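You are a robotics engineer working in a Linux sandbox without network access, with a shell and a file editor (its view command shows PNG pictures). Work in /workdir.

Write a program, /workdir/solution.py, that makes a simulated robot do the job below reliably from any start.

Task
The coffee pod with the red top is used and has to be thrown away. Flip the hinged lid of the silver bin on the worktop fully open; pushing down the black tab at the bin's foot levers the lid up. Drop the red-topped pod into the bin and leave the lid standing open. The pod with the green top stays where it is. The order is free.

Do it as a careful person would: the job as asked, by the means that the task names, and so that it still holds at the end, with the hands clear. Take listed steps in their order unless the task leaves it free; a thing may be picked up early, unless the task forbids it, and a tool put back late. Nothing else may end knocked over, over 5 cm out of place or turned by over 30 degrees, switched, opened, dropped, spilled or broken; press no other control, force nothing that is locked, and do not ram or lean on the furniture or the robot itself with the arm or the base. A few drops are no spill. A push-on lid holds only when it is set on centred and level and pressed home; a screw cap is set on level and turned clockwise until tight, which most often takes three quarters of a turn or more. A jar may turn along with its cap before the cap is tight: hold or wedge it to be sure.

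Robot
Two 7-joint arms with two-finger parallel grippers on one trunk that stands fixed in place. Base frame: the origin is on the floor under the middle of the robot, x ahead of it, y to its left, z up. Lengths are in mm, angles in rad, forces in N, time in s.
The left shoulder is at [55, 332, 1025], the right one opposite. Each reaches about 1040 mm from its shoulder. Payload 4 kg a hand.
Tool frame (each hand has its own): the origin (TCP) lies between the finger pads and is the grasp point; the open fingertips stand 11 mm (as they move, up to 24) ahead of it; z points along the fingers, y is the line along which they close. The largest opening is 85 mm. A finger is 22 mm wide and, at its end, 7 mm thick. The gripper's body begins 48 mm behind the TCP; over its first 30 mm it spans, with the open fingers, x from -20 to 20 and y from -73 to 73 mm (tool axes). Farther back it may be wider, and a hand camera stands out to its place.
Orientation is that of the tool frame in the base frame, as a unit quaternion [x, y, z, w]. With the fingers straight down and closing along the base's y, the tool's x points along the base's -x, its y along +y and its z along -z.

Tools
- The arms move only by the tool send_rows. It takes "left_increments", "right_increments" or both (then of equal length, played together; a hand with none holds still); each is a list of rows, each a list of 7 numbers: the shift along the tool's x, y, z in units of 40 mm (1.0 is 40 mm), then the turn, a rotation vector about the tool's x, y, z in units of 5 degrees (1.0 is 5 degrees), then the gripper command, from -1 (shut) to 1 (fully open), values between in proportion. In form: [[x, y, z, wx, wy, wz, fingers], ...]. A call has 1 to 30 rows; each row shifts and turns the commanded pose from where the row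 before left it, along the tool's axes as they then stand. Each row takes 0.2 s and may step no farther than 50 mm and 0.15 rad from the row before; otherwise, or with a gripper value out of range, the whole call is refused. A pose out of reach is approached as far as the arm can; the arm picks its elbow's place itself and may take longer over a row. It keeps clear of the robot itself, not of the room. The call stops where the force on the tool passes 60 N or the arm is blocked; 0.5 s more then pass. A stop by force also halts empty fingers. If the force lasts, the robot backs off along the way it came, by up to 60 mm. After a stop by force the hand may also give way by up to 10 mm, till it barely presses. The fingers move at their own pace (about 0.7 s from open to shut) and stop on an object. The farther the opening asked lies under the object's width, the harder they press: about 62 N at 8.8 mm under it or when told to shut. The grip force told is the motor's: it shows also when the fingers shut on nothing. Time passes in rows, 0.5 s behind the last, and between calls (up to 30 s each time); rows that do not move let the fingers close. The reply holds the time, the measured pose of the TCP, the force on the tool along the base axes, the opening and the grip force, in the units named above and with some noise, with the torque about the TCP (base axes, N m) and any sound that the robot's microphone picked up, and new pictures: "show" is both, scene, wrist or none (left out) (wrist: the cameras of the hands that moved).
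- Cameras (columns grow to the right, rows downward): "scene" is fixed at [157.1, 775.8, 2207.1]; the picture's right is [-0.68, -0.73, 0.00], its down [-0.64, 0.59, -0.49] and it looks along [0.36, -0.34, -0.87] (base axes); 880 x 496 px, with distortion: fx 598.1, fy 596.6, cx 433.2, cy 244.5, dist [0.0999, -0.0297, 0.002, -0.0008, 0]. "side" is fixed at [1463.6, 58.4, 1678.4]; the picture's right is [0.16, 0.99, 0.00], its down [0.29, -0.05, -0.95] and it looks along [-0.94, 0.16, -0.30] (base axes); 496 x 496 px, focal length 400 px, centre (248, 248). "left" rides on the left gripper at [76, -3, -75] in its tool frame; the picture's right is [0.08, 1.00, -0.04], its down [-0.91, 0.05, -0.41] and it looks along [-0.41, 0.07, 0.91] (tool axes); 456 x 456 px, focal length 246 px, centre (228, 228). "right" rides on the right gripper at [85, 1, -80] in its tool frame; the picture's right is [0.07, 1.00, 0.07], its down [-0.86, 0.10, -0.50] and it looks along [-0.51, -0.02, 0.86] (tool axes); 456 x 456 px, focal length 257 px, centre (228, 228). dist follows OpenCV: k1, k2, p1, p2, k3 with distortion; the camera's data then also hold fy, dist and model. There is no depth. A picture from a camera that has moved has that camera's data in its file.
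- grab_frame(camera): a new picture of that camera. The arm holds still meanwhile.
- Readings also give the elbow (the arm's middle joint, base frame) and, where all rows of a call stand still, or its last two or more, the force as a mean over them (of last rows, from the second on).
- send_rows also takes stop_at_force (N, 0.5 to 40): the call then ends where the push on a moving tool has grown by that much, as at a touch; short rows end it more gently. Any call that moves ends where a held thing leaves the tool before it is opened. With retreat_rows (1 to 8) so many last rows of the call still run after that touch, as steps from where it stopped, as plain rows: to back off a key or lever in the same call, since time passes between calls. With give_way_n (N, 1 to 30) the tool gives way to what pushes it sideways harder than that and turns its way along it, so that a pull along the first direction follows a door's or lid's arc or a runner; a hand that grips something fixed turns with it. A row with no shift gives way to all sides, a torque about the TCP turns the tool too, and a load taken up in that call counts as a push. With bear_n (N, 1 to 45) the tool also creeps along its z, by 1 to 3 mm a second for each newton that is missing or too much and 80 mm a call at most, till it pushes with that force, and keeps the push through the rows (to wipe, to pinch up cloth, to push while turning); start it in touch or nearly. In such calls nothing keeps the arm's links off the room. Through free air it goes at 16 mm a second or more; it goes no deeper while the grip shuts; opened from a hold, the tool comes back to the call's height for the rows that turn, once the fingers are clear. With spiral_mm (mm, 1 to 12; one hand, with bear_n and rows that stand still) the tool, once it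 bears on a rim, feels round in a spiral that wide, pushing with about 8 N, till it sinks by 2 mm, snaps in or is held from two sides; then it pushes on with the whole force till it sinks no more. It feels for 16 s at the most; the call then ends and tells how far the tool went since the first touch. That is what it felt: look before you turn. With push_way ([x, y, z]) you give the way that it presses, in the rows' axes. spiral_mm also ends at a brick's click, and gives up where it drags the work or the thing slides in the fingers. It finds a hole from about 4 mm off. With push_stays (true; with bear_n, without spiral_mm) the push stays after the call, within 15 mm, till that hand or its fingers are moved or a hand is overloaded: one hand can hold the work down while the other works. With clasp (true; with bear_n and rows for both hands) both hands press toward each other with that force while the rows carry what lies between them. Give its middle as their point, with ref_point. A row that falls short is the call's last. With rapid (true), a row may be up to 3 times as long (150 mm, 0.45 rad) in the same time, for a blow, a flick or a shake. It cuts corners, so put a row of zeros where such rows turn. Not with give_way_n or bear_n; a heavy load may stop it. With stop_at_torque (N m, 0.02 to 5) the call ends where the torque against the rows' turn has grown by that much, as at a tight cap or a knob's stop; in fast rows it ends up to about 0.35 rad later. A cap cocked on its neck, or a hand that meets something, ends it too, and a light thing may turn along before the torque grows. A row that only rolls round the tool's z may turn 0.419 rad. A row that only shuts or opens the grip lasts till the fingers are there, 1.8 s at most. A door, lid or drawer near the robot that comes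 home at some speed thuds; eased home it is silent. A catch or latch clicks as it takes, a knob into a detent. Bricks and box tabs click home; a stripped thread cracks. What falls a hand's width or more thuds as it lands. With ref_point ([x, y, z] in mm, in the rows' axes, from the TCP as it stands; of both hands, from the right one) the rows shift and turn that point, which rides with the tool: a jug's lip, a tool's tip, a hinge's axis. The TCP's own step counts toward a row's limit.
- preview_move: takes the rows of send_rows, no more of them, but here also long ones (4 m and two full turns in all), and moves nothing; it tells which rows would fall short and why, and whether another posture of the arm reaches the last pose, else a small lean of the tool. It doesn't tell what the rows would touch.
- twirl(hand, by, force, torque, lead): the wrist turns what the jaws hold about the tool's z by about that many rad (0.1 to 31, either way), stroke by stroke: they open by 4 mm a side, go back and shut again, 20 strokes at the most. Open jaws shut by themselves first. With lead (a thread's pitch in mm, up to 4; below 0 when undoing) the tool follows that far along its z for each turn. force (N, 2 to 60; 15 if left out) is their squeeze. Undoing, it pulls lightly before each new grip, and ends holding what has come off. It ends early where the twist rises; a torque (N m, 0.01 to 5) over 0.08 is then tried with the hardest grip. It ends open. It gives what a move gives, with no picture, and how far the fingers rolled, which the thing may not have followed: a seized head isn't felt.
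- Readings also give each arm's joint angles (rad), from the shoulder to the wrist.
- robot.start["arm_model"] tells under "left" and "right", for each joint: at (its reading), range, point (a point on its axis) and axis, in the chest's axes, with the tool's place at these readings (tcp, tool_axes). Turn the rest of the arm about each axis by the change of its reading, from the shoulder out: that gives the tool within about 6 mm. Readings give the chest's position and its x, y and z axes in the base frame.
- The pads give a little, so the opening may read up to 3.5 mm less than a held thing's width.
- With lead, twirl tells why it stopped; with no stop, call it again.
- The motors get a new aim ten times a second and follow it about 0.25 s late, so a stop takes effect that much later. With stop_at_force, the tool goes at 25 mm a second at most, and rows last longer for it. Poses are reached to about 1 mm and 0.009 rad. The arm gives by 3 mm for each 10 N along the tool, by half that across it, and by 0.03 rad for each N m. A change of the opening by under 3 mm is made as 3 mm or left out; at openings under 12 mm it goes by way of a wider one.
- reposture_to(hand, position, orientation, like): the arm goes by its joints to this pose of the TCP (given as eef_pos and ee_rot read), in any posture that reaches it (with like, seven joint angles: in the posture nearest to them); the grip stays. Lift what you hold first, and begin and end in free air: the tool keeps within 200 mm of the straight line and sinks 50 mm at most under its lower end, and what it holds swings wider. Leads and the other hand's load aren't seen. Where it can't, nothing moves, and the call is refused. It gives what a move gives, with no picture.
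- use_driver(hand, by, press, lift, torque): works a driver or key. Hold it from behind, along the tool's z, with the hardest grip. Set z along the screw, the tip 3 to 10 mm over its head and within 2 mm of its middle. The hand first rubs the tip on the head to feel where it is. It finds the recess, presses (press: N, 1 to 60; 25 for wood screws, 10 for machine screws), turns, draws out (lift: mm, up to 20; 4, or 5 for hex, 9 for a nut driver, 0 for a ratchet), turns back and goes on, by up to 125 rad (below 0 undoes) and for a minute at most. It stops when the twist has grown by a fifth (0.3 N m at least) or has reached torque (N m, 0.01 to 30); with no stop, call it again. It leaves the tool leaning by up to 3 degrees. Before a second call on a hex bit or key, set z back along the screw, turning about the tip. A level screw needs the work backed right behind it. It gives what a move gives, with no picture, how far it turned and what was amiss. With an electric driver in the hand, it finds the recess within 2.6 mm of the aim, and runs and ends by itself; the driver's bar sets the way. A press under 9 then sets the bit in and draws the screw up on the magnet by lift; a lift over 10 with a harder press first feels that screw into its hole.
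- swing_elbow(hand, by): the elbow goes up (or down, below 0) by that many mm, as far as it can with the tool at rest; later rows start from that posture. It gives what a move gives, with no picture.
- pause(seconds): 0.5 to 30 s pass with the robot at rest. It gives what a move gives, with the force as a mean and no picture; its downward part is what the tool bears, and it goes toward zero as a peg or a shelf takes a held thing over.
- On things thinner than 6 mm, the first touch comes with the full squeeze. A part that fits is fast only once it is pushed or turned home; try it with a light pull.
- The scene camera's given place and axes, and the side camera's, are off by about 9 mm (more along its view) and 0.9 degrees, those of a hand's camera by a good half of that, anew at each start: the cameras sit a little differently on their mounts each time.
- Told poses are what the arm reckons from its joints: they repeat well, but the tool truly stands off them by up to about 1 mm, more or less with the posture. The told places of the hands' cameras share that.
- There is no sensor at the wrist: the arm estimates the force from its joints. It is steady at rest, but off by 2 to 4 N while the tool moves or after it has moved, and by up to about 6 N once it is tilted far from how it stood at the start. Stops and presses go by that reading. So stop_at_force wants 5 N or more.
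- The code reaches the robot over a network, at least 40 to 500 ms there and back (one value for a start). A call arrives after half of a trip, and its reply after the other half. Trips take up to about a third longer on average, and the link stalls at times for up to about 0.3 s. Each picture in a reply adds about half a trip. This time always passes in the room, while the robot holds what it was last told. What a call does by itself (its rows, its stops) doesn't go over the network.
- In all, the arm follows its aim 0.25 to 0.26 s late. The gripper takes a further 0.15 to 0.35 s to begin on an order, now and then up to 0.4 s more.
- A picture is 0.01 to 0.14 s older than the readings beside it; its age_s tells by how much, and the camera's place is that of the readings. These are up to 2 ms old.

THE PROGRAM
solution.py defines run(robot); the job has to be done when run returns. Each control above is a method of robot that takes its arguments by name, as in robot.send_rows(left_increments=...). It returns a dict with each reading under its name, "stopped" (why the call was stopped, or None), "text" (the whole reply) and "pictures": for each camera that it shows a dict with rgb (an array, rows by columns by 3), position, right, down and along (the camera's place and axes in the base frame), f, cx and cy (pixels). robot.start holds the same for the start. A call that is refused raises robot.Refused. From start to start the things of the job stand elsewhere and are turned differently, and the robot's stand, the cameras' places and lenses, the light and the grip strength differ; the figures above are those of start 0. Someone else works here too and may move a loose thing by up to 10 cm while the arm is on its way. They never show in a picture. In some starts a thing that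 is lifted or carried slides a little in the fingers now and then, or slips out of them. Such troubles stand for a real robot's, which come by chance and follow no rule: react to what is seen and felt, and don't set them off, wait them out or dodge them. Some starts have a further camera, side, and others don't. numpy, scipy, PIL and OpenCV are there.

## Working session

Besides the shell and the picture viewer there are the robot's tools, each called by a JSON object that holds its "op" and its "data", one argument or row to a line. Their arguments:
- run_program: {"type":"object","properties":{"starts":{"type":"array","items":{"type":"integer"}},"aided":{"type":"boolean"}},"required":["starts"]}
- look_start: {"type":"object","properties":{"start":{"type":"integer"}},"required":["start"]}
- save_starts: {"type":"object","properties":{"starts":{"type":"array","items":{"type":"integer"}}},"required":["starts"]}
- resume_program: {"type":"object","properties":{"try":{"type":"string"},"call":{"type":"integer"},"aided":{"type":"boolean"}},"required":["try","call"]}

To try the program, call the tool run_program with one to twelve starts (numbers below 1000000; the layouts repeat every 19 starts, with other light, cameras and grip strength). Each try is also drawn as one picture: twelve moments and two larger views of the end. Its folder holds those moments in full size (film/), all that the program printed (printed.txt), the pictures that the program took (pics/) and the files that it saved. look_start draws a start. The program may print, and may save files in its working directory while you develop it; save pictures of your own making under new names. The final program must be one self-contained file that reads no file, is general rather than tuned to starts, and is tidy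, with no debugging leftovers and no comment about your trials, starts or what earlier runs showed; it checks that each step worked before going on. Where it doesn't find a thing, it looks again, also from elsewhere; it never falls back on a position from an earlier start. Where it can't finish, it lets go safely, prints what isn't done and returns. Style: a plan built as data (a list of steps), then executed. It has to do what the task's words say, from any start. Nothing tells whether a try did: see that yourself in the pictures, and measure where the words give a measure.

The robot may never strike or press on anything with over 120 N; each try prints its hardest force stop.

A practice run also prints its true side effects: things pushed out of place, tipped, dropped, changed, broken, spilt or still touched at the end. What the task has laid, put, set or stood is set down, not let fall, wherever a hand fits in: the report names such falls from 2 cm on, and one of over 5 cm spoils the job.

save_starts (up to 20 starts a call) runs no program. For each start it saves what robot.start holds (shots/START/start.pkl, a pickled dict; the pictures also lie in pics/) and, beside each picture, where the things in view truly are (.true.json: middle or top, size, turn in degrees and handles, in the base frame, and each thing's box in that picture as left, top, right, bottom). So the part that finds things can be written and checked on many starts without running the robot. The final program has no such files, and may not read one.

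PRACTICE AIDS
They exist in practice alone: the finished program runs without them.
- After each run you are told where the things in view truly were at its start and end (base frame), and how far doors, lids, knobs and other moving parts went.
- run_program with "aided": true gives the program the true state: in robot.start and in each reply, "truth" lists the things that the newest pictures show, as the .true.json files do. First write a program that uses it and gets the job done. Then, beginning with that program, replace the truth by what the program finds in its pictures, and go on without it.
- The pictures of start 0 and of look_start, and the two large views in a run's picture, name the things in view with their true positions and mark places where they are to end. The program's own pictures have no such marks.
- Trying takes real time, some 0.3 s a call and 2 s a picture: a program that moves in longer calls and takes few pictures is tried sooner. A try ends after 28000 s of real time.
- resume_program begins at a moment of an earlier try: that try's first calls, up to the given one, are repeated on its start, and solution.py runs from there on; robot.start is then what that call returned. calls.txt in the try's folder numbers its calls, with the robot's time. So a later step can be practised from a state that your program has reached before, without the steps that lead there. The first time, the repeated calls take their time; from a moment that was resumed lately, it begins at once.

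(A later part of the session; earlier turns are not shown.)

```bash
cd /workdir && cat src/80_job.py src/90_run.py src/dev.py
```

```text
# ------------------------------------------------------------------------------------ the steps

class Job:
    """The steps of the job. Each checks its own outcome and raises Trouble where it fell short."""

    def __init__(self, robot):
        self.robot, self.readings = robot, dict(robot.start)
        self.hands = [Hand(name, robot, self.readings) for name in ("left", "right")]
        self.fixed_cameras = [name for name in ("scene", "side") if name in robot.start["pictures"]]
        self.belief = Belief()
        self.views = []
        self.on_pedal = self.on_lid = self.on_pod = None        # each a hand and its stroke
        self.lid_open = self.pod_touched = self.pod_heard = self.pod_binned = False

    # Looking

    def look(self, *hands, fixed=True):
        """New pictures from the fixed cameras and from these hands."""
        balls = [hand.arm.balls(hand.posture[None], hand.opening) for hand in self.hands]
        arms = np.concatenate([centres[0] for centres, _ in balls]), np.concatenate([radii for _, radii in balls])
        names = self.fixed_cameras * fixed + [hand.name for hand in hands]
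        views = [View(name, self.robot.grab_frame(camera=name)["pictures"][name], arms) for name in names]
        self.views += map(self.belief.admit, views)
        return views

    def study(self, views, pods=("red", "green")):
        """Bring the belief up to date. Returns what the pictures showed."""
        seen = set()
        for view in views:
            if self.belief.see_bin(view):
                seen.add("bin")
            if self.belief.worktop:
                seen.update(colour for colour in pods if self.belief.see_pod(view, colour))
        return seen

    def look_closely(self, target, side, distance, hands=None):
        """Bring a hand's camera before the target, if one gets there, and take pictures."""
        choice = self.choose(hands or self.hands,
                             lambda hand: view_strokes(self.space(hand), hand.posture, target, side, distance))
        if not choice:
            return self.look(*self.hands)
        self.travel(*choice)
        return self.look(choice[0])

    def spot_pod(self, views):
        """Whether a hand's picture shows the red pod. Once it has been touched, it may well lie on its side."""
        ways = [lambda view: self.belief.see_pod(view, "red"), self.belief.see_fallen_pod]
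        self.study(views, pods=("green",))
        return any(see(view) for see in (ways[::-1] if self.pod_touched else ways)
                   for view in views if view.name not in self.fixed_cameras)

    def look_into_bin(self):
        """Whether the pod shows on the bin's floor."""
        views = self.look_closely(self.belief.bin.to_base(90 * UP), UP, 400)
        self.study(views, pods=())
        return any(pod_shows_in_bin(view, self.belief.bin, self.belief.lid)
                   for view in views if view.name not in self.fixed_cameras)

    # Getting about

    def other(self, hand):
        return self.hands[hand is self.hands[0]]

    def space(self, hand, other_postures=(), pods=("red", "green")):
        """What the hand has to keep clear of now, with the other arm in each of those postures."""
        belief, other = self.belief, self.other(hand)
        centres = [other.arm.shoulder[None]]
        radii = [[110.0]]
        for colour in sorted(belief.found.intersection(pods)):
            centres.append(belief.pod(colour).to_base([POD_HEIGHT / 2 * UP]))
            radii.append([POD_BULK + belief.doubt(belief.PODS[colour])])
        for posture in other_postures:
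            balls = other.arm.balls(posture[None], other.opening)
            centres.append(balls[0][0])
            radii.append(balls[1] + 15)
        return Space(hand.arm, belief.worktop, belief.basket, belief.bin, (belief.lid,),
                     (np.concatenate(centres), np.concatenate(radii)), hand.opening,
                     doubt=max(belief.doubt(belief.BIN) - 5, 0))

    @staticmethod
    def choose(hands, strokes_for):
        """The hand with the best stroke, and that stroke; or None."""
        options = [(hand, stroke) for hand in hands for stroke in strokes_for(hand)[:1]]
        return max(options, key=lambda option: option[1].score, default=None)

    def travel(self, hand, stroke, may_ask=True):
        """Take the hand through free air to where the stroke begins."""
        other, loaded = self.other(hand), hand.holds()
        may_ask &= not other.way_out
        if may_ask and self.space(other, stroke.postures).clearance(other.posture[None])[0] < 15:
            self.rest(other)
        for margin in (40, 35, 30, 25, 20, 15, 12):
            space = self.space(hand, [other.posture], pods=("green",) if loaded else ("red", "green"))
            way = find_way(replace(space, load=POD_BULK * loaded), hand.posture, stroke.postures[0], margin)
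            if not way and may_ask:
                self.rest(other)
                may_ask = False
            if way and (self.follow(hand, way, loaded) or stroke.works_from(hand.posture)):
                return
        raise Trouble(f"the {hand.name} arm finds no free way")

    @staticmethod
    def follow(hand, way, loaded):
        """Returns whether the arm kept to the way up to its end."""
        for a, b in zip(way, way[1:]):
            for posture in short_legs(hand.arm, a, b):
                stopped = hand.swing(posture)
                if loaded and not hand.holds():
                    raise Trouble("the pod slipped out of the fingers")
                if stopped:
                    raise Trouble(f"the {hand.name} arm was stopped on its way: {stopped}")
                if np.abs(hand.posture - posture).max() > 0.3:
                    print("DBG strayed", (hand.posture - posture).round(2))
                    return False
        return True

    def rest(self, hand):
        """Draw the hand back beside its shoulder."""
        belief = self.belief
        things = [belief.bin.origin] + [belief.pod(colour).origin for colour in belief.PODS if colour in belief.found]
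        space = self.space(hand, [self.other(hand).posture])
        for stroke in rest_strokes(space, hand.posture, np.array(things))[:1]:
            self.travel(hand, stroke, may_ask=False)

    def leave_bin(self, hand):
        if norm((hand.pos - self.belief.bin.origin)[:2]) < 330:
            self.rest(hand)

    def adjusted(self, stroke, old, new):
        """The stroke, fitted to a closer look at its thing."""
        fitted = stroke.following(old, new)
        if norm(fitted.pos - stroke.pos).max() > 12:
            raise Trouble("it doesn't stand where it was seen before")
        return fitted

    def let_go(self):
        """Take the fingers off whatever they touch."""
        for hand in sorted(self.hands, key=lambda hand: -hand.pos[2]):
            if hand.way_out and not hand.holds() and hand.opening != SHUT:
                hand.grip(max(hand.opening, RELEASE))
            hand.back_off()
        if self.belief.lid < LID_STANDS:
            self.belief.lid = 0.0

    # The bin

    def find_bin(self):
        if self.views:
            for hand in self.hands:
                hand.glide([hand.pos + [-50, 40 * np.sign(hand.pos[1]), 50]], [turn([0, -0.25, 0]) @ hand.rot])
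        views, belief = self.look(*self.hands), self.belief
        if "bin" not in self.study(views):
            raise Trouble("no picture shows the bin")
        belief.worktop = search_worktop(belief.align(views[0]), belief.bin)
        for view in views:
            for colour in belief.PODS:
                belief.see_pod(view, colour)
        belief.see_lid(views)
        belief.basket = search_basket(map(belief.align, views), belief.worktop)

    def inspect_bin(self):
        """Look at the pedal's side of the bin from close by, which also tells how the cameras sit."""
        belief = self.belief
        for bearing in (0.0, 0.9, -0.9, 2.0, -2.0):
            front = belief.bin.axes[:, 0]
            if "heading" not in belief.found:
                front = unit((belief.bin.origin - self.views[0].frame.origin) * [1, 1, 0])
            side = turn(bearing * UP) @ front
            self.study(self.look_closely(belief.bin.origin + 145 * side + 130 * UP, side + 0.9 * UP, 330))
            wanted = {"heading"} if abs(bearing) > 1 else {"heading", "green"}
            if wanted <= belief.found and belief.doubt(belief.BIN + belief.LEVEL) < 6:
                belief.worktop = search_worktop(belief.align(self.views[0]), belief.bin)
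                return
        raise Trouble("the pictures don't show the pedal clearly")

    def find_basket(self):
        """Narrow down where the wire basket stands, if it is near enough to hamper an arm."""
        belief = self.belief
        low, high = belief.basket = search_basket(map(belief.align, self.views), belief.worktop)
        middle = belief.worktop.to_base((low + high) / 2 + BASKET_BOW[1] * UP)
        hand = min(self.hands, key=lambda hand: norm(hand.arm.shoulder - middle))
        if norm(high - low) > 80 and norm(hand.arm.shoulder - middle) < 700:
            self.look_closely(middle, 1.2 * UP - belief.worktop.axes @ [0.4, 1, 0], 450, [hand])
            belief.basket = search_basket(map(belief.align, self.views), belief.worktop)

    def share_out_work(self):
        """Pick a hand for the pedal and the other for the lid; else one hand for both."""
        pairs = []
        for hand in self.hands:
            other = self.other(hand)
            pushes = distinct(push_strokes(self.space(other), other.posture, LID_BY_PEDAL), 25)
            presses = distinct(pedal_strokes(self.space(hand), hand.posture), 8) if pushes else []
            for rank, press in enumerate(presses):
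                space = replace(self.space(other, press.postures), opening=SHUT, lid_angles=())
                clear = [push for push in pushes if space.clearance(push.postures).min() > 15]
                if not clear and rank < 2:
                    clear = push_strokes(space, other.posture, LID_BY_PEDAL)
                pairs += [(1.5 * press.score + push.score, (hand, press), (other, push)) for push in clear[:1]]
        if pairs:
            _, self.on_pedal, self.on_lid = max(pairs, key=lambda pair: pair[0])
        else:
            self.on_lid = None
            self.on_pedal = self.choose(self.hands, lambda hand: catch_strokes(self.space(hand), hand.posture))
        if not self.on_pedal:
            raise Trouble("no hand reaches the pedal")

    def press_pedal(self):
        hand, stroke = self.on_pedal
        other = self.other(hand)
        sweep = replace(self.space(other), lid_angles=tuple(np.linspace(0, LID_OPEN, 7)))
        if sweep.clearance(other.posture[None])[0] < 30:
            self.rest(other)
        hand.grip(SHUT)
        self.travel(hand, stroke)
        if "bin" not in self.study(self.look(hand)):
            raise Trouble("no picture shows the bin")
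        stroke = self.adjusted(stroke, stroke.bin, self.belief.bin)
        bottom = stroke.pos[1]
        hand.way_out = stroke.pos[:1], stroke.rot[:1]
        hand.glide([bottom + (PEDAL_TRAVEL + 12) * UP], stroke.rot[:1], step=10)
        hand.glide([bottom + 2 * UP], step=3, stop_at_force=40)
        for _ in range(9):
            height = hand.pos[2]
            hand.glide([hand.pos - 2.5 * UP], step=1.3)
            if height - hand.pos[2] < 1.3:
                break
        print("DBG pedal", (hand.pos - bottom).round(1), hand.read("ft_force"))
        if abs(hand.pos[2] - bottom[2]) > 12:
            raise Trouble("the pedal did not go down to its stop")
        self.belief.lid = LID_BY_PEDAL
        if self.belief.see_lid(self.look()) and self.belief.lid < LID_BY_PEDAL - 0.2:
            raise Trouble("the pedal did not lift the lid")
        self.belief.lid = LID_BY_PEDAL
        self.belief.feel_level(hand.pos[2] - bottom[2])

    def catch_lid(self):
        """Leave the pedal, get under the lid while it sinks, and lift it on to its stop."""
        hand, stroke = self.on_pedal
        stroke = stroke.following(stroke.bin, self.belief.bin)
        if hand.whip(stroke.pos[2:6], stroke.rot[2:6]):
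            hand.way_out = [hand.pos + 60 * self.belief.bin.axes[:, 0]], None
            raise Trouble("the hand was stopped on its way to the lid")
        self.belief.lid = LID_CAUGHT
        if self.belief.see_lid(self.look()) and self.belief.lid == 0:
            hand.way_out = stroke.pos[7:8], stroke.rot[7:8]
            raise Trouble("the lid shut before the hand was under it")
        self.ease_lid(hand, stroke.pos[7:], stroke.rot[7:])

    def push_lid(self):
        """With a free hand, push the raised lid on to its stop."""
        def strokes_for(hand):
            other = self.other(hand)
            near = self.on_lid[1].postures[0] if other.way_out else hand.posture
            return push_strokes(self.space(hand, [other.posture] if other.way_out else []), near, self.belief.lid)

        choice = self.choose([hand for hand in self.hands if not hand.way_out], strokes_for)
        if not choice:
            raise Trouble("no free hand reaches the lid")
        hand, stroke = self.on_lid = choice
        hand.grip(SHUT)
        self.travel(hand, stroke)
        self.study(self.look(), pods=())
        stroke = self.adjusted(stroke, stroke.bin, self.belief.bin)
        self.ease_lid(hand, stroke.pos[1:], stroke.rot[1:])

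    def ease_lid(self, hand, pos, rot):
        """Follow the lid's arc, the last bit slowly, and back off from the stop."""
        stopped = hand.glide(pos[:-2], rot[:-2], step=10)
        if not stopped:
            hand.glide(pos[-2:-1], rot[-2:-1], step=4, stop_at_force=9)
        print("DBG lid", stopped, self.readings["stopped"], (hand.pos - pos[-2]).round(1), hand.read("ft_force"))
        hand.way_out = [hand.pos + pos[-1] - pos[-2]], None
        if stopped:
            raise Trouble(f"the hand was stopped at the lid: {stopped}")
        self.belief.lid = LID_OPEN

    def check_lid(self):
        """Measure the lid's angle. Where the first pictures leave doubt, a hand looks from the side."""
        belief, views = self.belief, self.look(*self.hands)
        self.study(views, pods=())
        if not belief.see_lid(views) or LID_STANDS < belief.lid < LID_AT_STOP:
            side = belief.bin.axes[:, 1] * np.sign(belief.bin.to_local(np.zeros(3))[1])
            views += self.look_closely(belief.bin.to_base([-60, 0, 450]), side + 0.3 * UP, 400)
            if not belief.see_lid(views):
                raise Trouble("the pictures don't show how far the lid is open")
        self.lid_open = belief.lid > LID_AT_STOP
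        if not self.lid_open:
            raise Trouble(f"the lid stands at {np.degrees(belief.lid):.0f} degrees")

    # The pod

    def find_pod(self):
        """Look for the red pod, if need be from over several parts of the worktop and in the bin."""
        belief, views = self.belief, self.look()
        if self.spot_pod(self.look(self.on_pod[0], fixed=False)) if self.on_pod else "red" in self.study(views):
            return
        last = belief.pod("red").origin if "red" in belief.found else belief.bin.origin
        places = [belief.worktop.to_base([x, y, 0]) for y in (-780, -480, -180) for x in (90, 440)]
        places.sort(key=lambda place: norm(place - last))
        likely = belief.guess_fallen_pod(views, self.views[:len(views)])[0] if self.pod_touched else last
        for k, place in enumerate([likely] + places):
            outward = place - belief.bin.origin
            target = belief.bin.origin + unit(outward) * max(norm(outward), 170) + POD_HEIGHT * UP
            if self.spot_pod(self.look_closely(target, UP + 0.4 * unit(outward), 330)):
                return
            self.pod_binned = self.pod_touched and k in (0, len(places)) and self.look_into_bin()
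            if self.pod_binned:
                return
        raise Trouble("no picture shows the red pod")

    def pick_up_pod(self):
        def strokes_for(hand):
            space = self.space(hand, pods=("green",))
            grasps = grasp_strokes(space, hand.posture, pod.to_base(GRIP_HEIGHT * UP))[:1]
            drops = drop_strokes(space, grasps[0].postures[-1])[:1] if grasps else []
            return [replace(grasps[0], score=grasps[0].score + drop.score) for drop in drops]

        pod = self.belief.pod("red")
        choice = self.choose(self.hands, strokes_for)
        if not choice:
            raise Trouble("no hand reaches both the red pod and the bin")
        hand, stroke = self.on_pod = choice
        self.leave_bin(self.other(hand))
        hand.grip(OPEN)
        self.travel(hand, stroke)
        if not self.spot_pod(self.look(hand, fixed=False)):
            raise Trouble("the red pod is no longer there")
        stroke = self.adjusted(stroke, pod, self.belief.pod("red"))
        hand.way_out, self.pod_touched = (stroke.pos[:1], stroke.rot[:1]), True
        if hand.glide(stroke.pos[:2], stroke.rot[:2], step=5, stop_at_force=10):
            raise Trouble("the fingers met something beside the pod")
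        for squeeze in (7, 12):
            if not hand.holds():
                hand.grip(2 * POD_RADIUS * pod.scale - squeeze)
                print("DBG grip", hand.opening, hand.read("width"), hand.read("grasp_force"))
        if not hand.holds():
            raise Trouble("the fingers closed on nothing")
        hand.way_out = stroke.pos[2:], stroke.rot[2:]
        hand.glide(*hand.way_out, step=15)
        if not hand.holds():
            raise Trouble("the pod slipped out of the fingers")
        hand.way_out = None

    def drop_pod(self):
        hand = self.on_pod[0]
        choice = self.choose([hand], lambda hand: drop_strokes(self.space(hand, pods=("green",)), hand.posture))
        if not choice:
            raise Trouble("the hand doesn't reach the bin's mouth")
        self.travel(*choice)
        views = self.look()
        self.study(views, pods=())
        if self.belief.see_lid(views) and self.belief.lid < LID_STANDS:
            self.lid_open = False
            raise Trouble("the lid has shut")
        stroke = self.adjusted(choice[1], choice[1].bin, self.belief.bin)
        hand.way_out = stroke.pos[:1], stroke.rot[:1]
        if hand.glide(stroke.pos[1:], stroke.rot[1:], step=12) and hand.holds():
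            raise Trouble("the hand was stopped at the bin's mouth")
        print("DBG drop", hand.read("width"), hand.read("grasp_force"))
        hand.grip(RELEASE)
        self.pod_heard = "thud" in self.readings["text"]
        print("DBG heard", self.pod_heard)
        hand.back_off()

    def check_pod(self):
        """The pod has to show in the bin, or at least have been heard to land and be gone from the worktop."""
        self.pod_binned = (any(self.look_into_bin() for _ in range(2))
                           or self.pod_heard and "red" not in self.study(self.look(*self.hands)))
        if not self.pod_binned:
            raise Trouble("the red pod doesn't show in the bin")

    def put_pod_back(self):
        hand, stroke = self.on_pod
        self.travel(hand, stroke)
        hand.way_out = stroke.pos[:1], stroke.rot[:1]
        hand.glide(stroke.pos[1:2] - 3 * UP, stroke.rot[1:2], step=5, stop_at_force=8)
        hand.grip(OPEN)
        hand.back_off()

    def clear_hands(self):
        for hand in sorted(self.hands, key=lambda hand: -hand.pos[2]):
            self.leave_bin(hand)


# ------------------------------------------------------------------------------------- the plan

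@dataclass(frozen=True)
class Step:
    action: object
    again_from: object                  # the action to go back to when this one fails
    needed: object = lambda job: True
    tries: int = 4
    vital: bool = True                  # whether the plan ends when the tries are used up


def lid_is_down(job):
    return job.belief.lid < LID_STANDS


def pod_is_held(job):
    return any(hand.holds() for hand in job.hands)


def pod_is_due(job):
    return not job.pod_binned and not lid_is_down(job)


def pod_is_to_fetch(job):
    return pod_is_due(job) and not pod_is_held(job)


PLAN = [
    Step(Job.find_bin, Job.find_bin),
    Step(Job.inspect_bin, Job.inspect_bin, tries=3),
    Step(Job.find_basket, Job.find_basket, lid_is_down, tries=1, vital=False),
    Step(Job.put_pod_back, Job.put_pod_back, lambda job: lid_is_down(job) and pod_is_held(job)),
    Step(Job.share_out_work, Job.inspect_bin, lid_is_down, tries=6),
    Step(Job.press_pedal, Job.inspect_bin, lid_is_down, tries=5),
    Step(Job.catch_lid, Job.inspect_bin, lambda job: lid_is_down(job) and not job.on_lid, tries=6),
    Step(Job.push_lid, Job.inspect_bin, lambda job: job.belief.lid < LID_AT_STOP and not job.lid_open),
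    Step(Job.let_go, Job.let_go),
    Step(Job.check_lid, Job.share_out_work, lambda job: not job.lid_open, vital=False),
    Step(Job.find_pod, Job.find_pod, pod_is_to_fetch, tries=2),
    Step(Job.pick_up_pod, Job.find_pod, pod_is_to_fetch, tries=10),
    Step(Job.drop_pod, Job.put_pod_back, pod_is_due, tries=7),
    Step(Job.check_pod, Job.find_pod, pod_is_due),
    Step(Job.clear_hands, Job.clear_hands, vital=False),
    Step(Job.check_lid, Job.share_out_work, tries=2),
]
GIVING_UP = [
    Step(Job.put_pod_back, Job.put_pod_back, pod_is_held),
    Step(Job.clear_hands, Job.clear_hands, lambda job: job.belief.basket),
]


def carry_out(plan, job):
    """Returns whether the plan was gone through to its end."""
    actions, failures, at = [step.action for step in plan], [0] * len(plan), 0
    while at < len(plan):
        step, following = plan[at], at + 1
        try:
            if step.needed(job):
                step.action(job)
        except (Trouble, job.robot.Refused) as trouble:
            print(f"{step.action.__name__}: {trouble}")
            job.let_go()
            failures[at] += 1
            if failures[at] < step.tries:
                following = actions.index(step.again_from)
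            elif step.vital:
                return False
        at = following
    return True


def run(robot):
    job = Job(robot)
    if not carry_out(PLAN, job):
        carry_out(GIVING_UP, job)
    if not job.lid_open:
        print("Not done: the lid does not stand fully open.")
    if not job.pod_binned:
        print("Not done: the red pod is not in the bin.")


# ---- development only
import pickle,time,functools
np.set_printoptions(suppress=True,linewidth=200,legacy='1.25')
LOG=[];MOVES=[]
import builtins
def print(*a):
    with open('dev.txt','a') as f: builtins.print(*a,file=f)
    if not str(a[0]).startswith(('DBG','==','   ')): builtins.print(*a)
_swing=Hand.swing
def _sw(h,q):
    q0=h.posture; r=_swing(h,q); MOVES.append((h.name,q0,q,h.posture,np.array(h.readings[('left' if h.name=='right' else 'right')+'_joint angles']))); return r
Hand.swing=_sw
def _wrap(cls,name,after):
    f=getattr(cls,name)
    @functools.wraps(f)
    def g(self,*a,**k):
        t0=time.process_time(); r='raised'
        try:
            r=f(self,*a,**k); return r
        finally: after(self,a,r,time.process_time()-t0)
    setattr(cls,name,g); return g
def _st(job,a,r,dt,n):
    b=job.belief
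    print(f"== {n} t={job.readings['t']} cpu={dt:.1f} bin",b.bin.origin.round(1),np.degrees(b.mean[3]).round(1),b.mean[4].round(3),'sd',b.doubt([0,1,2]).round(1),'lid',np.degrees(b.lid).round(1),'red',b.mean[6:8].round(1),sorted(b.found),b.basket and np.r_[b.basket[0][:2],b.basket[1][:2]],[x and (x[0].name,round(x[1].score)) for x in(job.on_pedal,job.on_lid,job.on_pod)],r or '')
_new={s.action:None for s in PLAN}
for _f in _new: _new[_f]=_wrap(Job,_f.__name__,functools.partial(_st,n=_f.__name__))
PLAN=[replace(s,action=_new[s.action],again_from=_new[s.again_from]) for s in PLAN]
_wrap(Belief,'see_lid',lambda b,a,r,dt:print('   lid',r,b.dbg))
_wrap(Belief,'guess_fallen_pod',lambda b,a,r,dt:print('   fallen',[v.name for v in a[0]],r))
_wrap(Job,'look_into_bin',lambda j,a,r,dt:print('DBG inbin',r,np.round(pod_shows_in_bin.dbg,2)))
_wrap(Job,'study',lambda j,a,r,dt:print('   study',[v.name for v in a[0]],r))
_wrap(Job,'travel',lambda j,a,r,dt:print('   travel',a[0].name,a[0].pos.round(),round(a[1].score),f"t={j.readings['t']} cpu={dt:.1f}",r or ''))
_wrap(Job,'look',lambda j,a,r,dt:LOG.append(dict(rd={k:v for k,v in j.readings.items() if k not in('pictures','text','arm_model')},mean=j.belief.mean.copy(),cov=j.belief.cov.copy(),lid=j.belief.lid,pics=[(v.name,v._pic) for v in r],worktop=j.belief.worktop and (j.belief.worktop.origin,j.belief.worktop.axes))))
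_wrap(View,'__init__',lambda v,a,r,dt:setattr(v,'_pic',a[1]))
_run=run
def run(robot):
    try: _run(robot)
    finally: pickle.dump((robot.start,LOG),open('log.pkl','wb')); pickle.dump(MOVES,open('moves.pkl','wb'))
```

```bash
cd /workdir && cat src/60_view.py src/65_find.py
```

```text
# ---------------------------------------------------------------------------------- pictures

def sample(image, pixels):
    """Values of an image between its pixels; zero outside it."""
    flat = np.clip(pixels.reshape(-1, 2), -9, 9000).astype(np.float32)
    grid = np.pad(flat, ((0, 1024 - len(flat) % 1024), (0, 0))).reshape(-1, 1024, 2)
    values = cv2.remap(image, grid, None, cv2.INTER_LINEAR).reshape(-1, *image.shape[2:])
    return values[:len(flat)].reshape(pixels.shape[:-1] + image.shape[2:])


def blur(image, sigma):
    return cv2.GaussianBlur(image, (0, 0), sigma)


def slope(image, sigma):
    """The gradient, scaled so that a sharp step shows about its own height."""
    smooth = blur(image, sigma) * (0.33 * np.hypot(sigma, 1)).astype(np.float32)
    return np.dstack([cv2.Sobel(smooth, -1, 1, 0), cv2.Sobel(smooth, -1, 0, 1)])


class View:
    """A picture, its camera, and where the robot's own arms are in the way."""

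    def __init__(self, name, picture, arms):
        self.name = name
        self.rgb = picture["rgb"].astype(np.float32) / 255
        self.grey = self.rgb.mean(2)
        self.told = Frame(np.array(picture["position"], float),
                          np.array([picture["right"], picture["down"], picture["along"]], float).T)
        self.frame = self.told
        self.focal = np.array([picture["f"], picture.get("fy", picture["f"])])
        self.centre = np.array([picture["cx"], picture["cy"]]) - 0.5
        self.lens = np.array(picture.get("dist", np.zeros(5)), float)
        self.free_depth = np.full(self.grey.shape, 1e4, np.float32)
        self.free_depth[[0, 1, -2, -1]] = self.free_depth[:, [0, 1, -2, -1]] = 0
        self.mask_out(*arms)

    def mask_out(self, centres, radii):
        coarse = np.stack(np.meshgrid(*(np.arange(1.5, n, 4) for n in self.grey.shape[::-1])), -1)
        offsets = centres - self.frame.origin
        radii = radii + 3 + 0.01 * norm(offsets)
        offsets, radii = offsets[norm(offsets) > radii + 5], radii[norm(offsets) > radii + 5]
        along = self.rays(coarse) @ offsets.T
        depth = np.where((along > 0) & (norm(offsets) ** 2 - along ** 2 < radii ** 2), along - radii, 1e4).min(-1)
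        depth = cv2.resize(depth.astype(np.float32), self.grey.shape[::-1], interpolation=cv2.INTER_NEAREST)
        self.free_depth = np.minimum(self.free_depth, depth)

    def correct(self, error):
        """Allow for the camera sitting off its told place by a shift and a turn in its own axes."""
        self.frame = Frame(self.told.to_base(error[:3]), self.told.axes @ turn(error[3:]))

    def project(self, points):
        local = self.frame.to_local(points)
        x, y = (local[..., i] / np.maximum(local[..., 2], 1) for i in (0, 1))
        k1, k2, p1, p2, k3 = self.lens
        r = np.minimum(x * x + y * y, 2.0)
        gain = 1 + r * (k1 + r * (k2 + r * k3)) + 2 * (p1 * np.clip(y, -2, 2) + p2 * np.clip(x, -2, 2))
        return np.stack([x * gain + p2 * r, y * gain + p1 * r], -1) * self.focal + self.centre

    def rays(self, pixels):
        flat = ((pixels - self.centre) / self.focal).reshape(-1, 1, 2)
        flat = cv2.undistortPoints(flat, np.eye(3), self.lens).reshape(pixels.shape)
        return unit(flat @ self.frame.axes[:, :2].T + self.frame.axes[:, 2])

    def shows(self, points):
        """Whether the points are in the picture and not behind an arm."""
        return sample(self.free_depth, np.round(self.project(points))) > norm(points - self.frame.origin)

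    def pixels_per_mm(self, point):
        return self.focal[0] / max(self.frame.to_local(point)[2], 50)

    def outline(self, frame, solid, spacing=4.0):
        """Points round the outline of a convex solid, in its own frame, and their outward normals."""
        pixels = self.project(frame.to_base(solid))
        if np.abs(pixels).max() > 3000:
            return np.zeros((0, 3)), np.zeros((0, 2))
        hull = cv2.convexHull(pixels.astype(np.float32), returnPoints=False)[:, 0]
        hull = np.r_[hull, hull[0]]
        sides = np.diff(pixels[hull], axis=0)
        run = np.r_[0, np.cumsum(norm(sides))]
        at = np.arange(spacing / 2, run[-1], spacing)
        points = np.stack([np.interp(at, run, solid[hull, i]) for i in range(3)], -1)
        return points, unit(sides[np.searchsorted(run, at) - 1, ::-1] * [1, -1])


def edge_match(gradient, pixels, normals, contrast):
    """How clearly, from 0 to 1, an edge of that contrast runs across each normal."""
    g = sample(gradient, pixels)
    strength = np.abs((g * normals).sum(-1)) - 2 * np.abs((g * normals[..., ::-1]) @ [1, -1])
    return np.clip(strength / contrast, 0, 1)


def edge_offsets(image, pixels, normals, signs, reach):
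    """How far along each normal the best edge lies, and its contrast. Sign 1 means darker inside."""
    steps = np.arange(-reach - 1, reach + 1.01, 0.5)
    profile = sample(image, pixels[:, None] + steps[:, None] * normals[:, None])
    rise = profile[:, 4:] - profile[:, :-4]
    rise = np.where(signs[:, None] == 0, np.abs(rise), rise * signs[:, None])
    steps, rows = steps[2:-2], np.arange(len(rise))
    peak = np.argmax(rise * (1 - 0.5 * (steps / reach) ** 2), 1).clip(1, len(steps) - 2)
    before, top, after = (rise[rows, peak + k] for k in (-1, 0, 1))
    shift = 0.25 * (after - before) / np.maximum(2 * top - before - after, 1e-4)
    return steps[peak] + shift.clip(-0.5, 0.5), np.where(np.abs(shift) < 1, top, 0)


def ring(radius, z):
    return direction(np.linspace(0, 2 * PI, 72, endpoint=False), 0.0) * radius + z * UP


def tab(inner, outer, half_width, corner, low, high, rise=0.0):
    """A plate with rounded corners that sticks out along x."""
    rim = ring(corner, 0)[1::2]
    rim[:, 0] += np.where(rim[:, 0] > 0, outer - corner, inner + corner)
    rim[:, 1] += np.sign(rim[:, 1]) * (half_width - corner)
    rim[:, 2] = rise * (rim[:, 0] - (inner + outer) / 2)
    return np.r_[rim + low * UP, rim + high * UP]


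# ------------------------------------------------------------------------ searching a picture

PEDAL = tab(126.0, 174.5, 47.0, 11.0, 37.0, 43.5)
LIP = tab(110.0, 144.0, 35.3, 8.6, 350.0, 356.6)
KNUCKLE = tab(-124.3, -119.4, 34.8, 1.0, 312.0, 359.0)
# Edges of the bin's black bands, and whether it is darker (1) or brighter (-1) above them.
BANDS = ((ring(124.5, 3.0), 1), (ring(122.3, 27.5), -1), (ring(123.5, 338.0), 1))
LID_SHELL = np.r_[ring(124.5, 346), ring(125, 358), ring(108, 372), ring(65, 378.8), ring(10, 380)]
LEVER = ((60, -12, 0), (125, 12, 45))
POD_TOP = ring(POD_RADIUS, POD_HEIGHT)
POD_CUP = np.r_[ring(17.3, -POD_HEIGHT / 2), ring(22.0, POD_HEIGHT / 2)]
# The cup either way up, and on its side with its top facing every way.
FALLEN_PODS = [POD_CUP * [1, 1, sign] + POD_HEIGHT / 2 * UP for sign in (1, -1)] + [
    POD_CUP @ (turn(heading * UP) @ turn([0, 1.43, 0])).T + 20 * UP for heading in np.arange(24) * PI / 12]


def grid(centre, span, step, axes=np.eye(3)):
    """A level square of points, [along x, along y]."""
    line = np.arange(-span, span + step / 2, step)
    return centre + line[:, None, None] * axes[:, 0] + line[None, :, None] * axes[:, 1]


def ground_colour(view, centre):
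    """The colour of the pale worktop round a place on it."""
    points = grid(centre, 280, 10).reshape(-1, 3)
    colours = sample(view.rgb, view.project(points))[view.shows(points)]
    if len(colours) < 20:
        colours = view.rgb[::8, ::8].reshape(-1, 3)
    pale = colours.min(1)
    return np.median(colours[pale >= np.percentile(pale, 60)], 0)


def search_bin(view, centre, span, scales):
    """The foot of the upright drum, with its dark bands, that fits the picture best."""
    step = 7.0 if span > 200 else 4.0
    feet = grid(centre, span, step).reshape(-1, 1, 3)
    feet = feet[view.shows(feet + np.outer([0, 170, 345], UP)).any(1) | (span < 200)]
    gradient = slope(np.sqrt(view.grey), np.clip(0.5 * step * view.pixels_per_mm(centre), 1, 2.5))
    to_eye = view.frame.origin - feet
    facing = np.arctan2(to_eye[..., 1], to_eye[..., 0])
    half = np.arccos(np.minimum(BIN_RADIUS / norm(to_eye[..., :2]), 0.9))
    near, all_round = facing + half * np.linspace(-0.9, 0.9, 18), facing + np.linspace(-3, 3, 28)
    best = (-np.inf, None, None)
    for scale in scales:
        def response(bearing, radius, z, sign, upright=False):
            points = feet + scale * (radius * direction(bearing, 0.0) + np.multiply.outer(z, UP))
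            pixels = view.project(points)
            tangent = unit(view.project(points + (UP if upright else direction(bearing + PI / 2, 0.0))) - pixels)
            g = sample(gradient, pixels)
            across = g[..., 1] * tangent[..., 0] - g[..., 0] * tangent[..., 1]
            strength = (sign * across if sign else np.abs(across)) - 2 * np.abs((g * tangent).sum(-1))
            return np.clip(strength / 0.12, 0, 1).sum(1)

        score = (response(near, 124.5, 3.0, 1) + response(near, 122.3, 27.5, -1) + response(near, 123.5, 338.0, 1)
                 + response(all_round, 126.5, 353.0, 0)
                 + sum(response(facing + side * half, 122.3, np.linspace(50, 320, 9), 0, True) for side in (-1, 1)))
        if score.max() > best[0]:
            best = (score.max(), feet[score.argmax(), 0], scale)
    return best[1:]


def heading_evidence(view, bin_frame, lid_angle, headings):
    """For each heading of the bin, how well its dark pedal, lip and hinge agree with the picture."""
    shade = blur(view.grey, 0.8) / ground_colour(view, bin_frame.origin).mean()
    evidence = np.zeros(len(headings))
    for k, heading in enumerate(headings):
        frame = replace(bin_frame, axes=turn(heading * UP))
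        for solid, weight in ((PEDAL, 1.5), (LIP, lid_angle == 0), (KNUCKLE, lid_angle == 0)):
            size = view.pixels_per_mm(frame.to_base(solid[0]))
            points, normals = view.outline(frame, solid, 6 * size)
            clear = norm(points[:, :2]) > (128 if solid is LIP else 123)
            points, normals = frame.to_base(points[clear]), normals[clear]
            seen = view.shows(points) & ~hidden_by_bin(frame, lid_angle, view.frame.origin, points)
            pixels, reach = view.project(points[seen]), normals[seen] * max(7 * size, 2.5)
            inside, outside = sample(shade, pixels - reach), sample(shade, pixels + reach)
            evidence[k] += weight * (np.clip((outside - inside) / 0.3, -0.5, 1)
                                     - np.clip((inside - 0.45) / 0.2, 0, 1)).sum()
    return evidence


def lid_evidence(view, bin_frame, angles):
    """For each angle of the lid, how well its outline and the bare part of the rim agree with the picture."""
    def outline(frame, solid):
        points, normals = view.outline(frame, solid, 6 * view.pixels_per_mm(frame.to_base(solid.mean(0))))
        spots = frame.to_base(points)
        pixels = view.project(spots)
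        return points, pixels, normals, (edge_match(gradient, pixels, normals, 0.06) - 0.3) * view.shows(spots)

    gradient = slope(np.sqrt(view.grey), 1.2)
    shut = lid_frame(Frame(np.zeros(3), np.eye(3)), 0.0)
    _, rim, _, on_rim = outline(bin_frame, ring(BIN_RADIUS - 1, BIN_HEIGHT))
    evidence = np.zeros(len(angles))
    for k, angle in enumerate(angles):
        lid = lid_frame(bin_frame, angle)
        _, shell, normals, on_shell = outline(lid, shut.to_local(LID_SHELL))
        lip, _, _, on_lip = outline(lid, shut.to_local(LIP))
        bare = (((rim[:, None] - shell) * normals).sum(-1) > 3).any(1)
        evidence[k] = on_shell.sum() + on_lip[norm(lip[:, :2]) > 128].sum() + on_rim[bare].sum()
    return evidence


def search_worktop(view, bin_frame):
    """The worktop's free corner, from its front edge, its end and the rim of the sink."""
    step, span = 8.0, 1200.0
    tint = blur(view.rgb, 1.0) / ground_colour(view, bin_frame.origin)
    pale = np.clip((tint.min(2) - 0.62) / 0.1, -1, 1).astype(np.float32)
    x, y = np.meshgrid(np.arange(-64, 600, step), np.arange(-1400, 72, step), indexing="ij")
    x, y = x + step / 2, y + step / 2
    top = (x > 0) & (y < 0) & (box_distance(np.dstack([x, y, 0 * x]), *SINK) > 0)
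    border = ndimage.maximum_filter(top, 15) & ~ndimage.minimum_filter(top, 15)
    template = (np.where(top, 1, -1) * np.where(border, 1, 0.15)).astype(np.float32)
    points = grid(bin_frame.origin, span, step)
    known = view.shows(points) & ~hidden_by_bin(bin_frame, 0, view.frame.origin, points)
    plan = sample(pale, view.project(points)) * known

    def fit(heading):
        axes = turn(heading * UP)
        turned = grid(np.zeros(3), span, step, axes)
        score = cv2.matchTemplate(sample(plan, (turned[..., 1::-1] + span) / step), template, cv2.TM_CCORR)
        first = bin_frame.origin + turned[np.unravel_index(score.argmax(), score.shape)]
        return score.max(), heading, Frame(first - axes @ [x[0, 0], y[0, 0], 0], axes)

    rough = max(map(fit, np.radians(np.arange(-90, 120, 3.0))), key=lambda found: found[0])[1]
    return max(map(fit, rough + np.radians(np.arange(-3, 3.1, 0.5))), key=lambda found: found[0])[2]


def search_basket(views, worktop):
    """The patch beyond the worktop's end in which the wire basket's middle lies, in the worktop's frame."""
    radius, middle = BASKET_BOW
    bow = direction(0.0, np.linspace(0, PI, 24)) * radius + middle * UP
    legs = [[side * radius, 0, z] for side in (-1, 1) for z in np.linspace(-150, middle, 8)]
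    wires = np.r_[bow, legs, ring(*BASKET_RIM)[::2]]
    places = grid(np.array([290.0, 175.0, 0.0]), 78, 4).reshape(-1, 3)
    points = worktop.to_base(places[:, None] + wires)
    score = np.zeros(len(places))
    for view in views:
        size = view.pixels_per_mm(points.mean((0, 1)))
        width = 2 * int(6 * size + 1.5) + 1
        thin = cv2.morphologyEx(np.log(blur(view.rgb.max(2), 0.6) + 0.05), cv2.MORPH_BLACKHAT, np.ones((width, width)))
        thin = np.minimum(thin, 0.8)
        thin = blur(thin, max(5 * size, 1)) - blur(thin, 40 * size)
        score += (sample(thin, view.project(points)) * view.shows(points)).mean(1)
    likely = places[score >= min(score.max() - 0.05, 0.8 * score.max())] if score.max() > 0.1 else places
    search_basket.dbg = score.max()
    return likely.min(0), likely.max(0)


def hue_match(rgb, colour):
    """How purely red or green white-balanced pixels are, from 0 to 1."""
    r, g, b = np.moveaxis(rgb, -1, 0)
    if colour == "red":
        return np.clip((r - np.maximum(g, b) - 0.7 * np.maximum(g - b, 0)) / (r + 0.08) / 0.55, 0, 1)
    return np.clip((g - np.maximum(r, b)) / (g + 0.08) / 0.25, 0, 1)


def over_worktop(worktop, height, step):
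    """A grid of points at that height, and which of them have worktop under them."""
    points = grid(worktop.to_base([320, -450, height]), 540, step, worktop.axes)
    local = worktop.to_local(points)
    return points, (box_distance(local, (0, -1000, 0), (630, 0, 99)) < 12) & (box_distance(local, *SINK) > -18)


def search_pod(view, colour, worktop, bin_frame, lid_angle):
    """The foot of the pod that stands on the worktop with that colour on top, or None."""
    step = 3.0
    tops, allowed = over_worktop(worktop, POD_HEIGHT, step)
    allowed &= view.shows(tops) & ~hidden_by_bin(bin_frame, lid_angle, view.frame.origin, tops)
    if colour == "green":       # not to be taken for the green mug in the sink
        allowed &= box_distance(worktop.to_local(tops), *SINK) > 90
    if not allowed.any():
        return None
    white = ground_colour(view, tops[allowed].mean(0) - POD_HEIGHT * UP)
    match = hue_match(sample(blur(view.rgb, 0.7), view.project(tops)) / white, colour).astype(np.float32)
    offsets = grid(np.zeros(3), 45, step)
    far, sector = norm(offsets), (np.arctan2(offsets[..., 1], offsets[..., 0]) * 3 // PI) % 6

    def mean_over(mask):
        return cv2.filter2D(match, -1, (mask / mask.sum()).astype(np.float32))

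    inside = np.sort([mean_over((far < 22) & (sector == k)) for k in range(6)], 0)
    around = np.sort([mean_over((far > 28) & (far < 42) & (sector == k)) for k in range(6)], 0)
    score = (0.7 * inside.mean(0) + 0.3 * inside[0] - 0.6 * around.mean(0) - 0.8 * around[2]) * allowed
    best = np.unravel_index(score.argmax(), score.shape)
    search_pod.dbg = (score[best], np.max(score * (norm(tops - tops[best]) > 45)))
    return tops[best] - POD_HEIGHT * UP if score[best] > 0.33 else None


def search_fallen_pod(views, worktop, bin_frame, lid_angle, green, earlier=()):
    """The likeliest place of a red pod that has fallen over, and how well it fits.

    Its pale cup stands out from the soft shadow round it. Edges that the same cameras showed earlier don't count.
    """
    def in_sight(view, points):
        steep = unit(view.frame.origin - points)[..., 2] > 0.5
        return steep & view.shows(points) & ~hidden_by_bin(bin_frame, lid_angle, view.frame.origin, points)

    def edges_of(view):
        tint = blur(view.rgb, 0.5) / ground_colour(view, bin_frame.origin)
        pale = tint.mean(2) + 0.8 * np.clip(2 * hue_match(tint, "red") - 0.4, 0, 1) * (tint[..., 0] > 0.45)
        return -slope(pale, 0.9) * (cv2.dilate(pale, np.ones((5, 5))) > 0.55)[..., None]

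    def fit(edges, pixels, normals):
        return edge_match(edges, pixels, normals, 0.05) * ((sample(edges, pixels) * normals).sum(-1) > 0) - 0.25

    def roundness(view, edges):
        """How much of a pod-sized lump shows round each of the middles."""
        pixels, spokes = view.project(middles)[:, None], ring(1, 0)[::6, :2]
        size = view.focal[0] / np.maximum(view.frame.to_local(middles)[:, 2, None, None], 50)
        rings = [fit(edges, pixels + radius * size * spokes, spokes) for radius in range(18, 33, 2)]
        return np.max(rings, 0).mean(1) * in_sight(view, middles)

    def likeness(solid, foot):
        """The best score of the solid's outline near that foot, and where it has it."""
        feet, score = grid(foot, 10, 2).reshape(-1, 1, 3), 0.0
        for view, edges in zip(views, all_edges):
            points, normals = view.outline(Frame(foot, np.eye(3)), solid, 5 * view.pixels_per_mm(foot))
            match = fit(edges, view.project(feet + points), normals) * in_sight(view, foot + points)
            score = score + match.sum(1) / max(len(points), 1)
        return score.max(), feet[score.argmax(), 0]

    all_edges = [edges_of(view) for view in views]
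    for edges, view in zip(all_edges, earlier):
        edges[norm(edges - edges_of(view)) < 0.5 * norm(edges)] = 0
    middles, allowed = over_worktop(worktop, POD_HEIGHT / 2, 5.0)
    middles = middles[allowed]
    gaps = [norm(middles - green) - 35, norm(middles - bin_frame.origin) - BIN_RADIUS]
    gaps += [box_distance(worktop.to_local(middles), *box) for box in FITTINGS.values()]
    middles = middles[np.min(gaps, 0) > 10]
    promise, found = sum(map(roundness, views, all_edges)), []
    for _ in range(6):
        middle = middles[promise.argmax()]
        promise[norm(middles - middle) < 15] = -np.inf
        found += [likeness(solid, middle - POD_HEIGHT / 2 * UP) for solid in FALLEN_PODS]
    score, foot = max(found, key=lambda match: match[0])
    search_fallen_pod.dbg = (score, foot, max([s for s, f in found if norm(f - foot) > 30], default=0))
    return foot, score


def pod_shows_in_bin(view, bin_frame, lid_angle):
    """Whether something pale lies on the bin's dark floor, besides the pedal's lever."""
    def without_specks(size, unseen):
        disc = cv2.getStructuringElement(cv2.MORPH_ELLIPSE, (size, size))
        return cv2.morphologyEx(np.where(seen, shade, unseen), cv2.MORPH_OPEN, disc)

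    local = grid(30 * UP, 120, 2.0)
    points = bin_frame.to_base(local)
    seen = (norm(local[..., :2]) < 116) & (box_distance(local, *LEVER) > 6) & view.shows(points)
    seen &= ~hidden_by_bin(bin_frame, lid_angle, view.frame.origin, points)
    shade = np.log(sample(blur(view.rgb.max(2), 0.8), view.project(points)) + 0.03)
    pod_shows_in_bin.dbg = (without_specks(9, -9) - without_specks(33, 9)).max(), seen.mean()
    return (without_specks(9, -9) - without_specks(33, 9)).max() > 0.4
```

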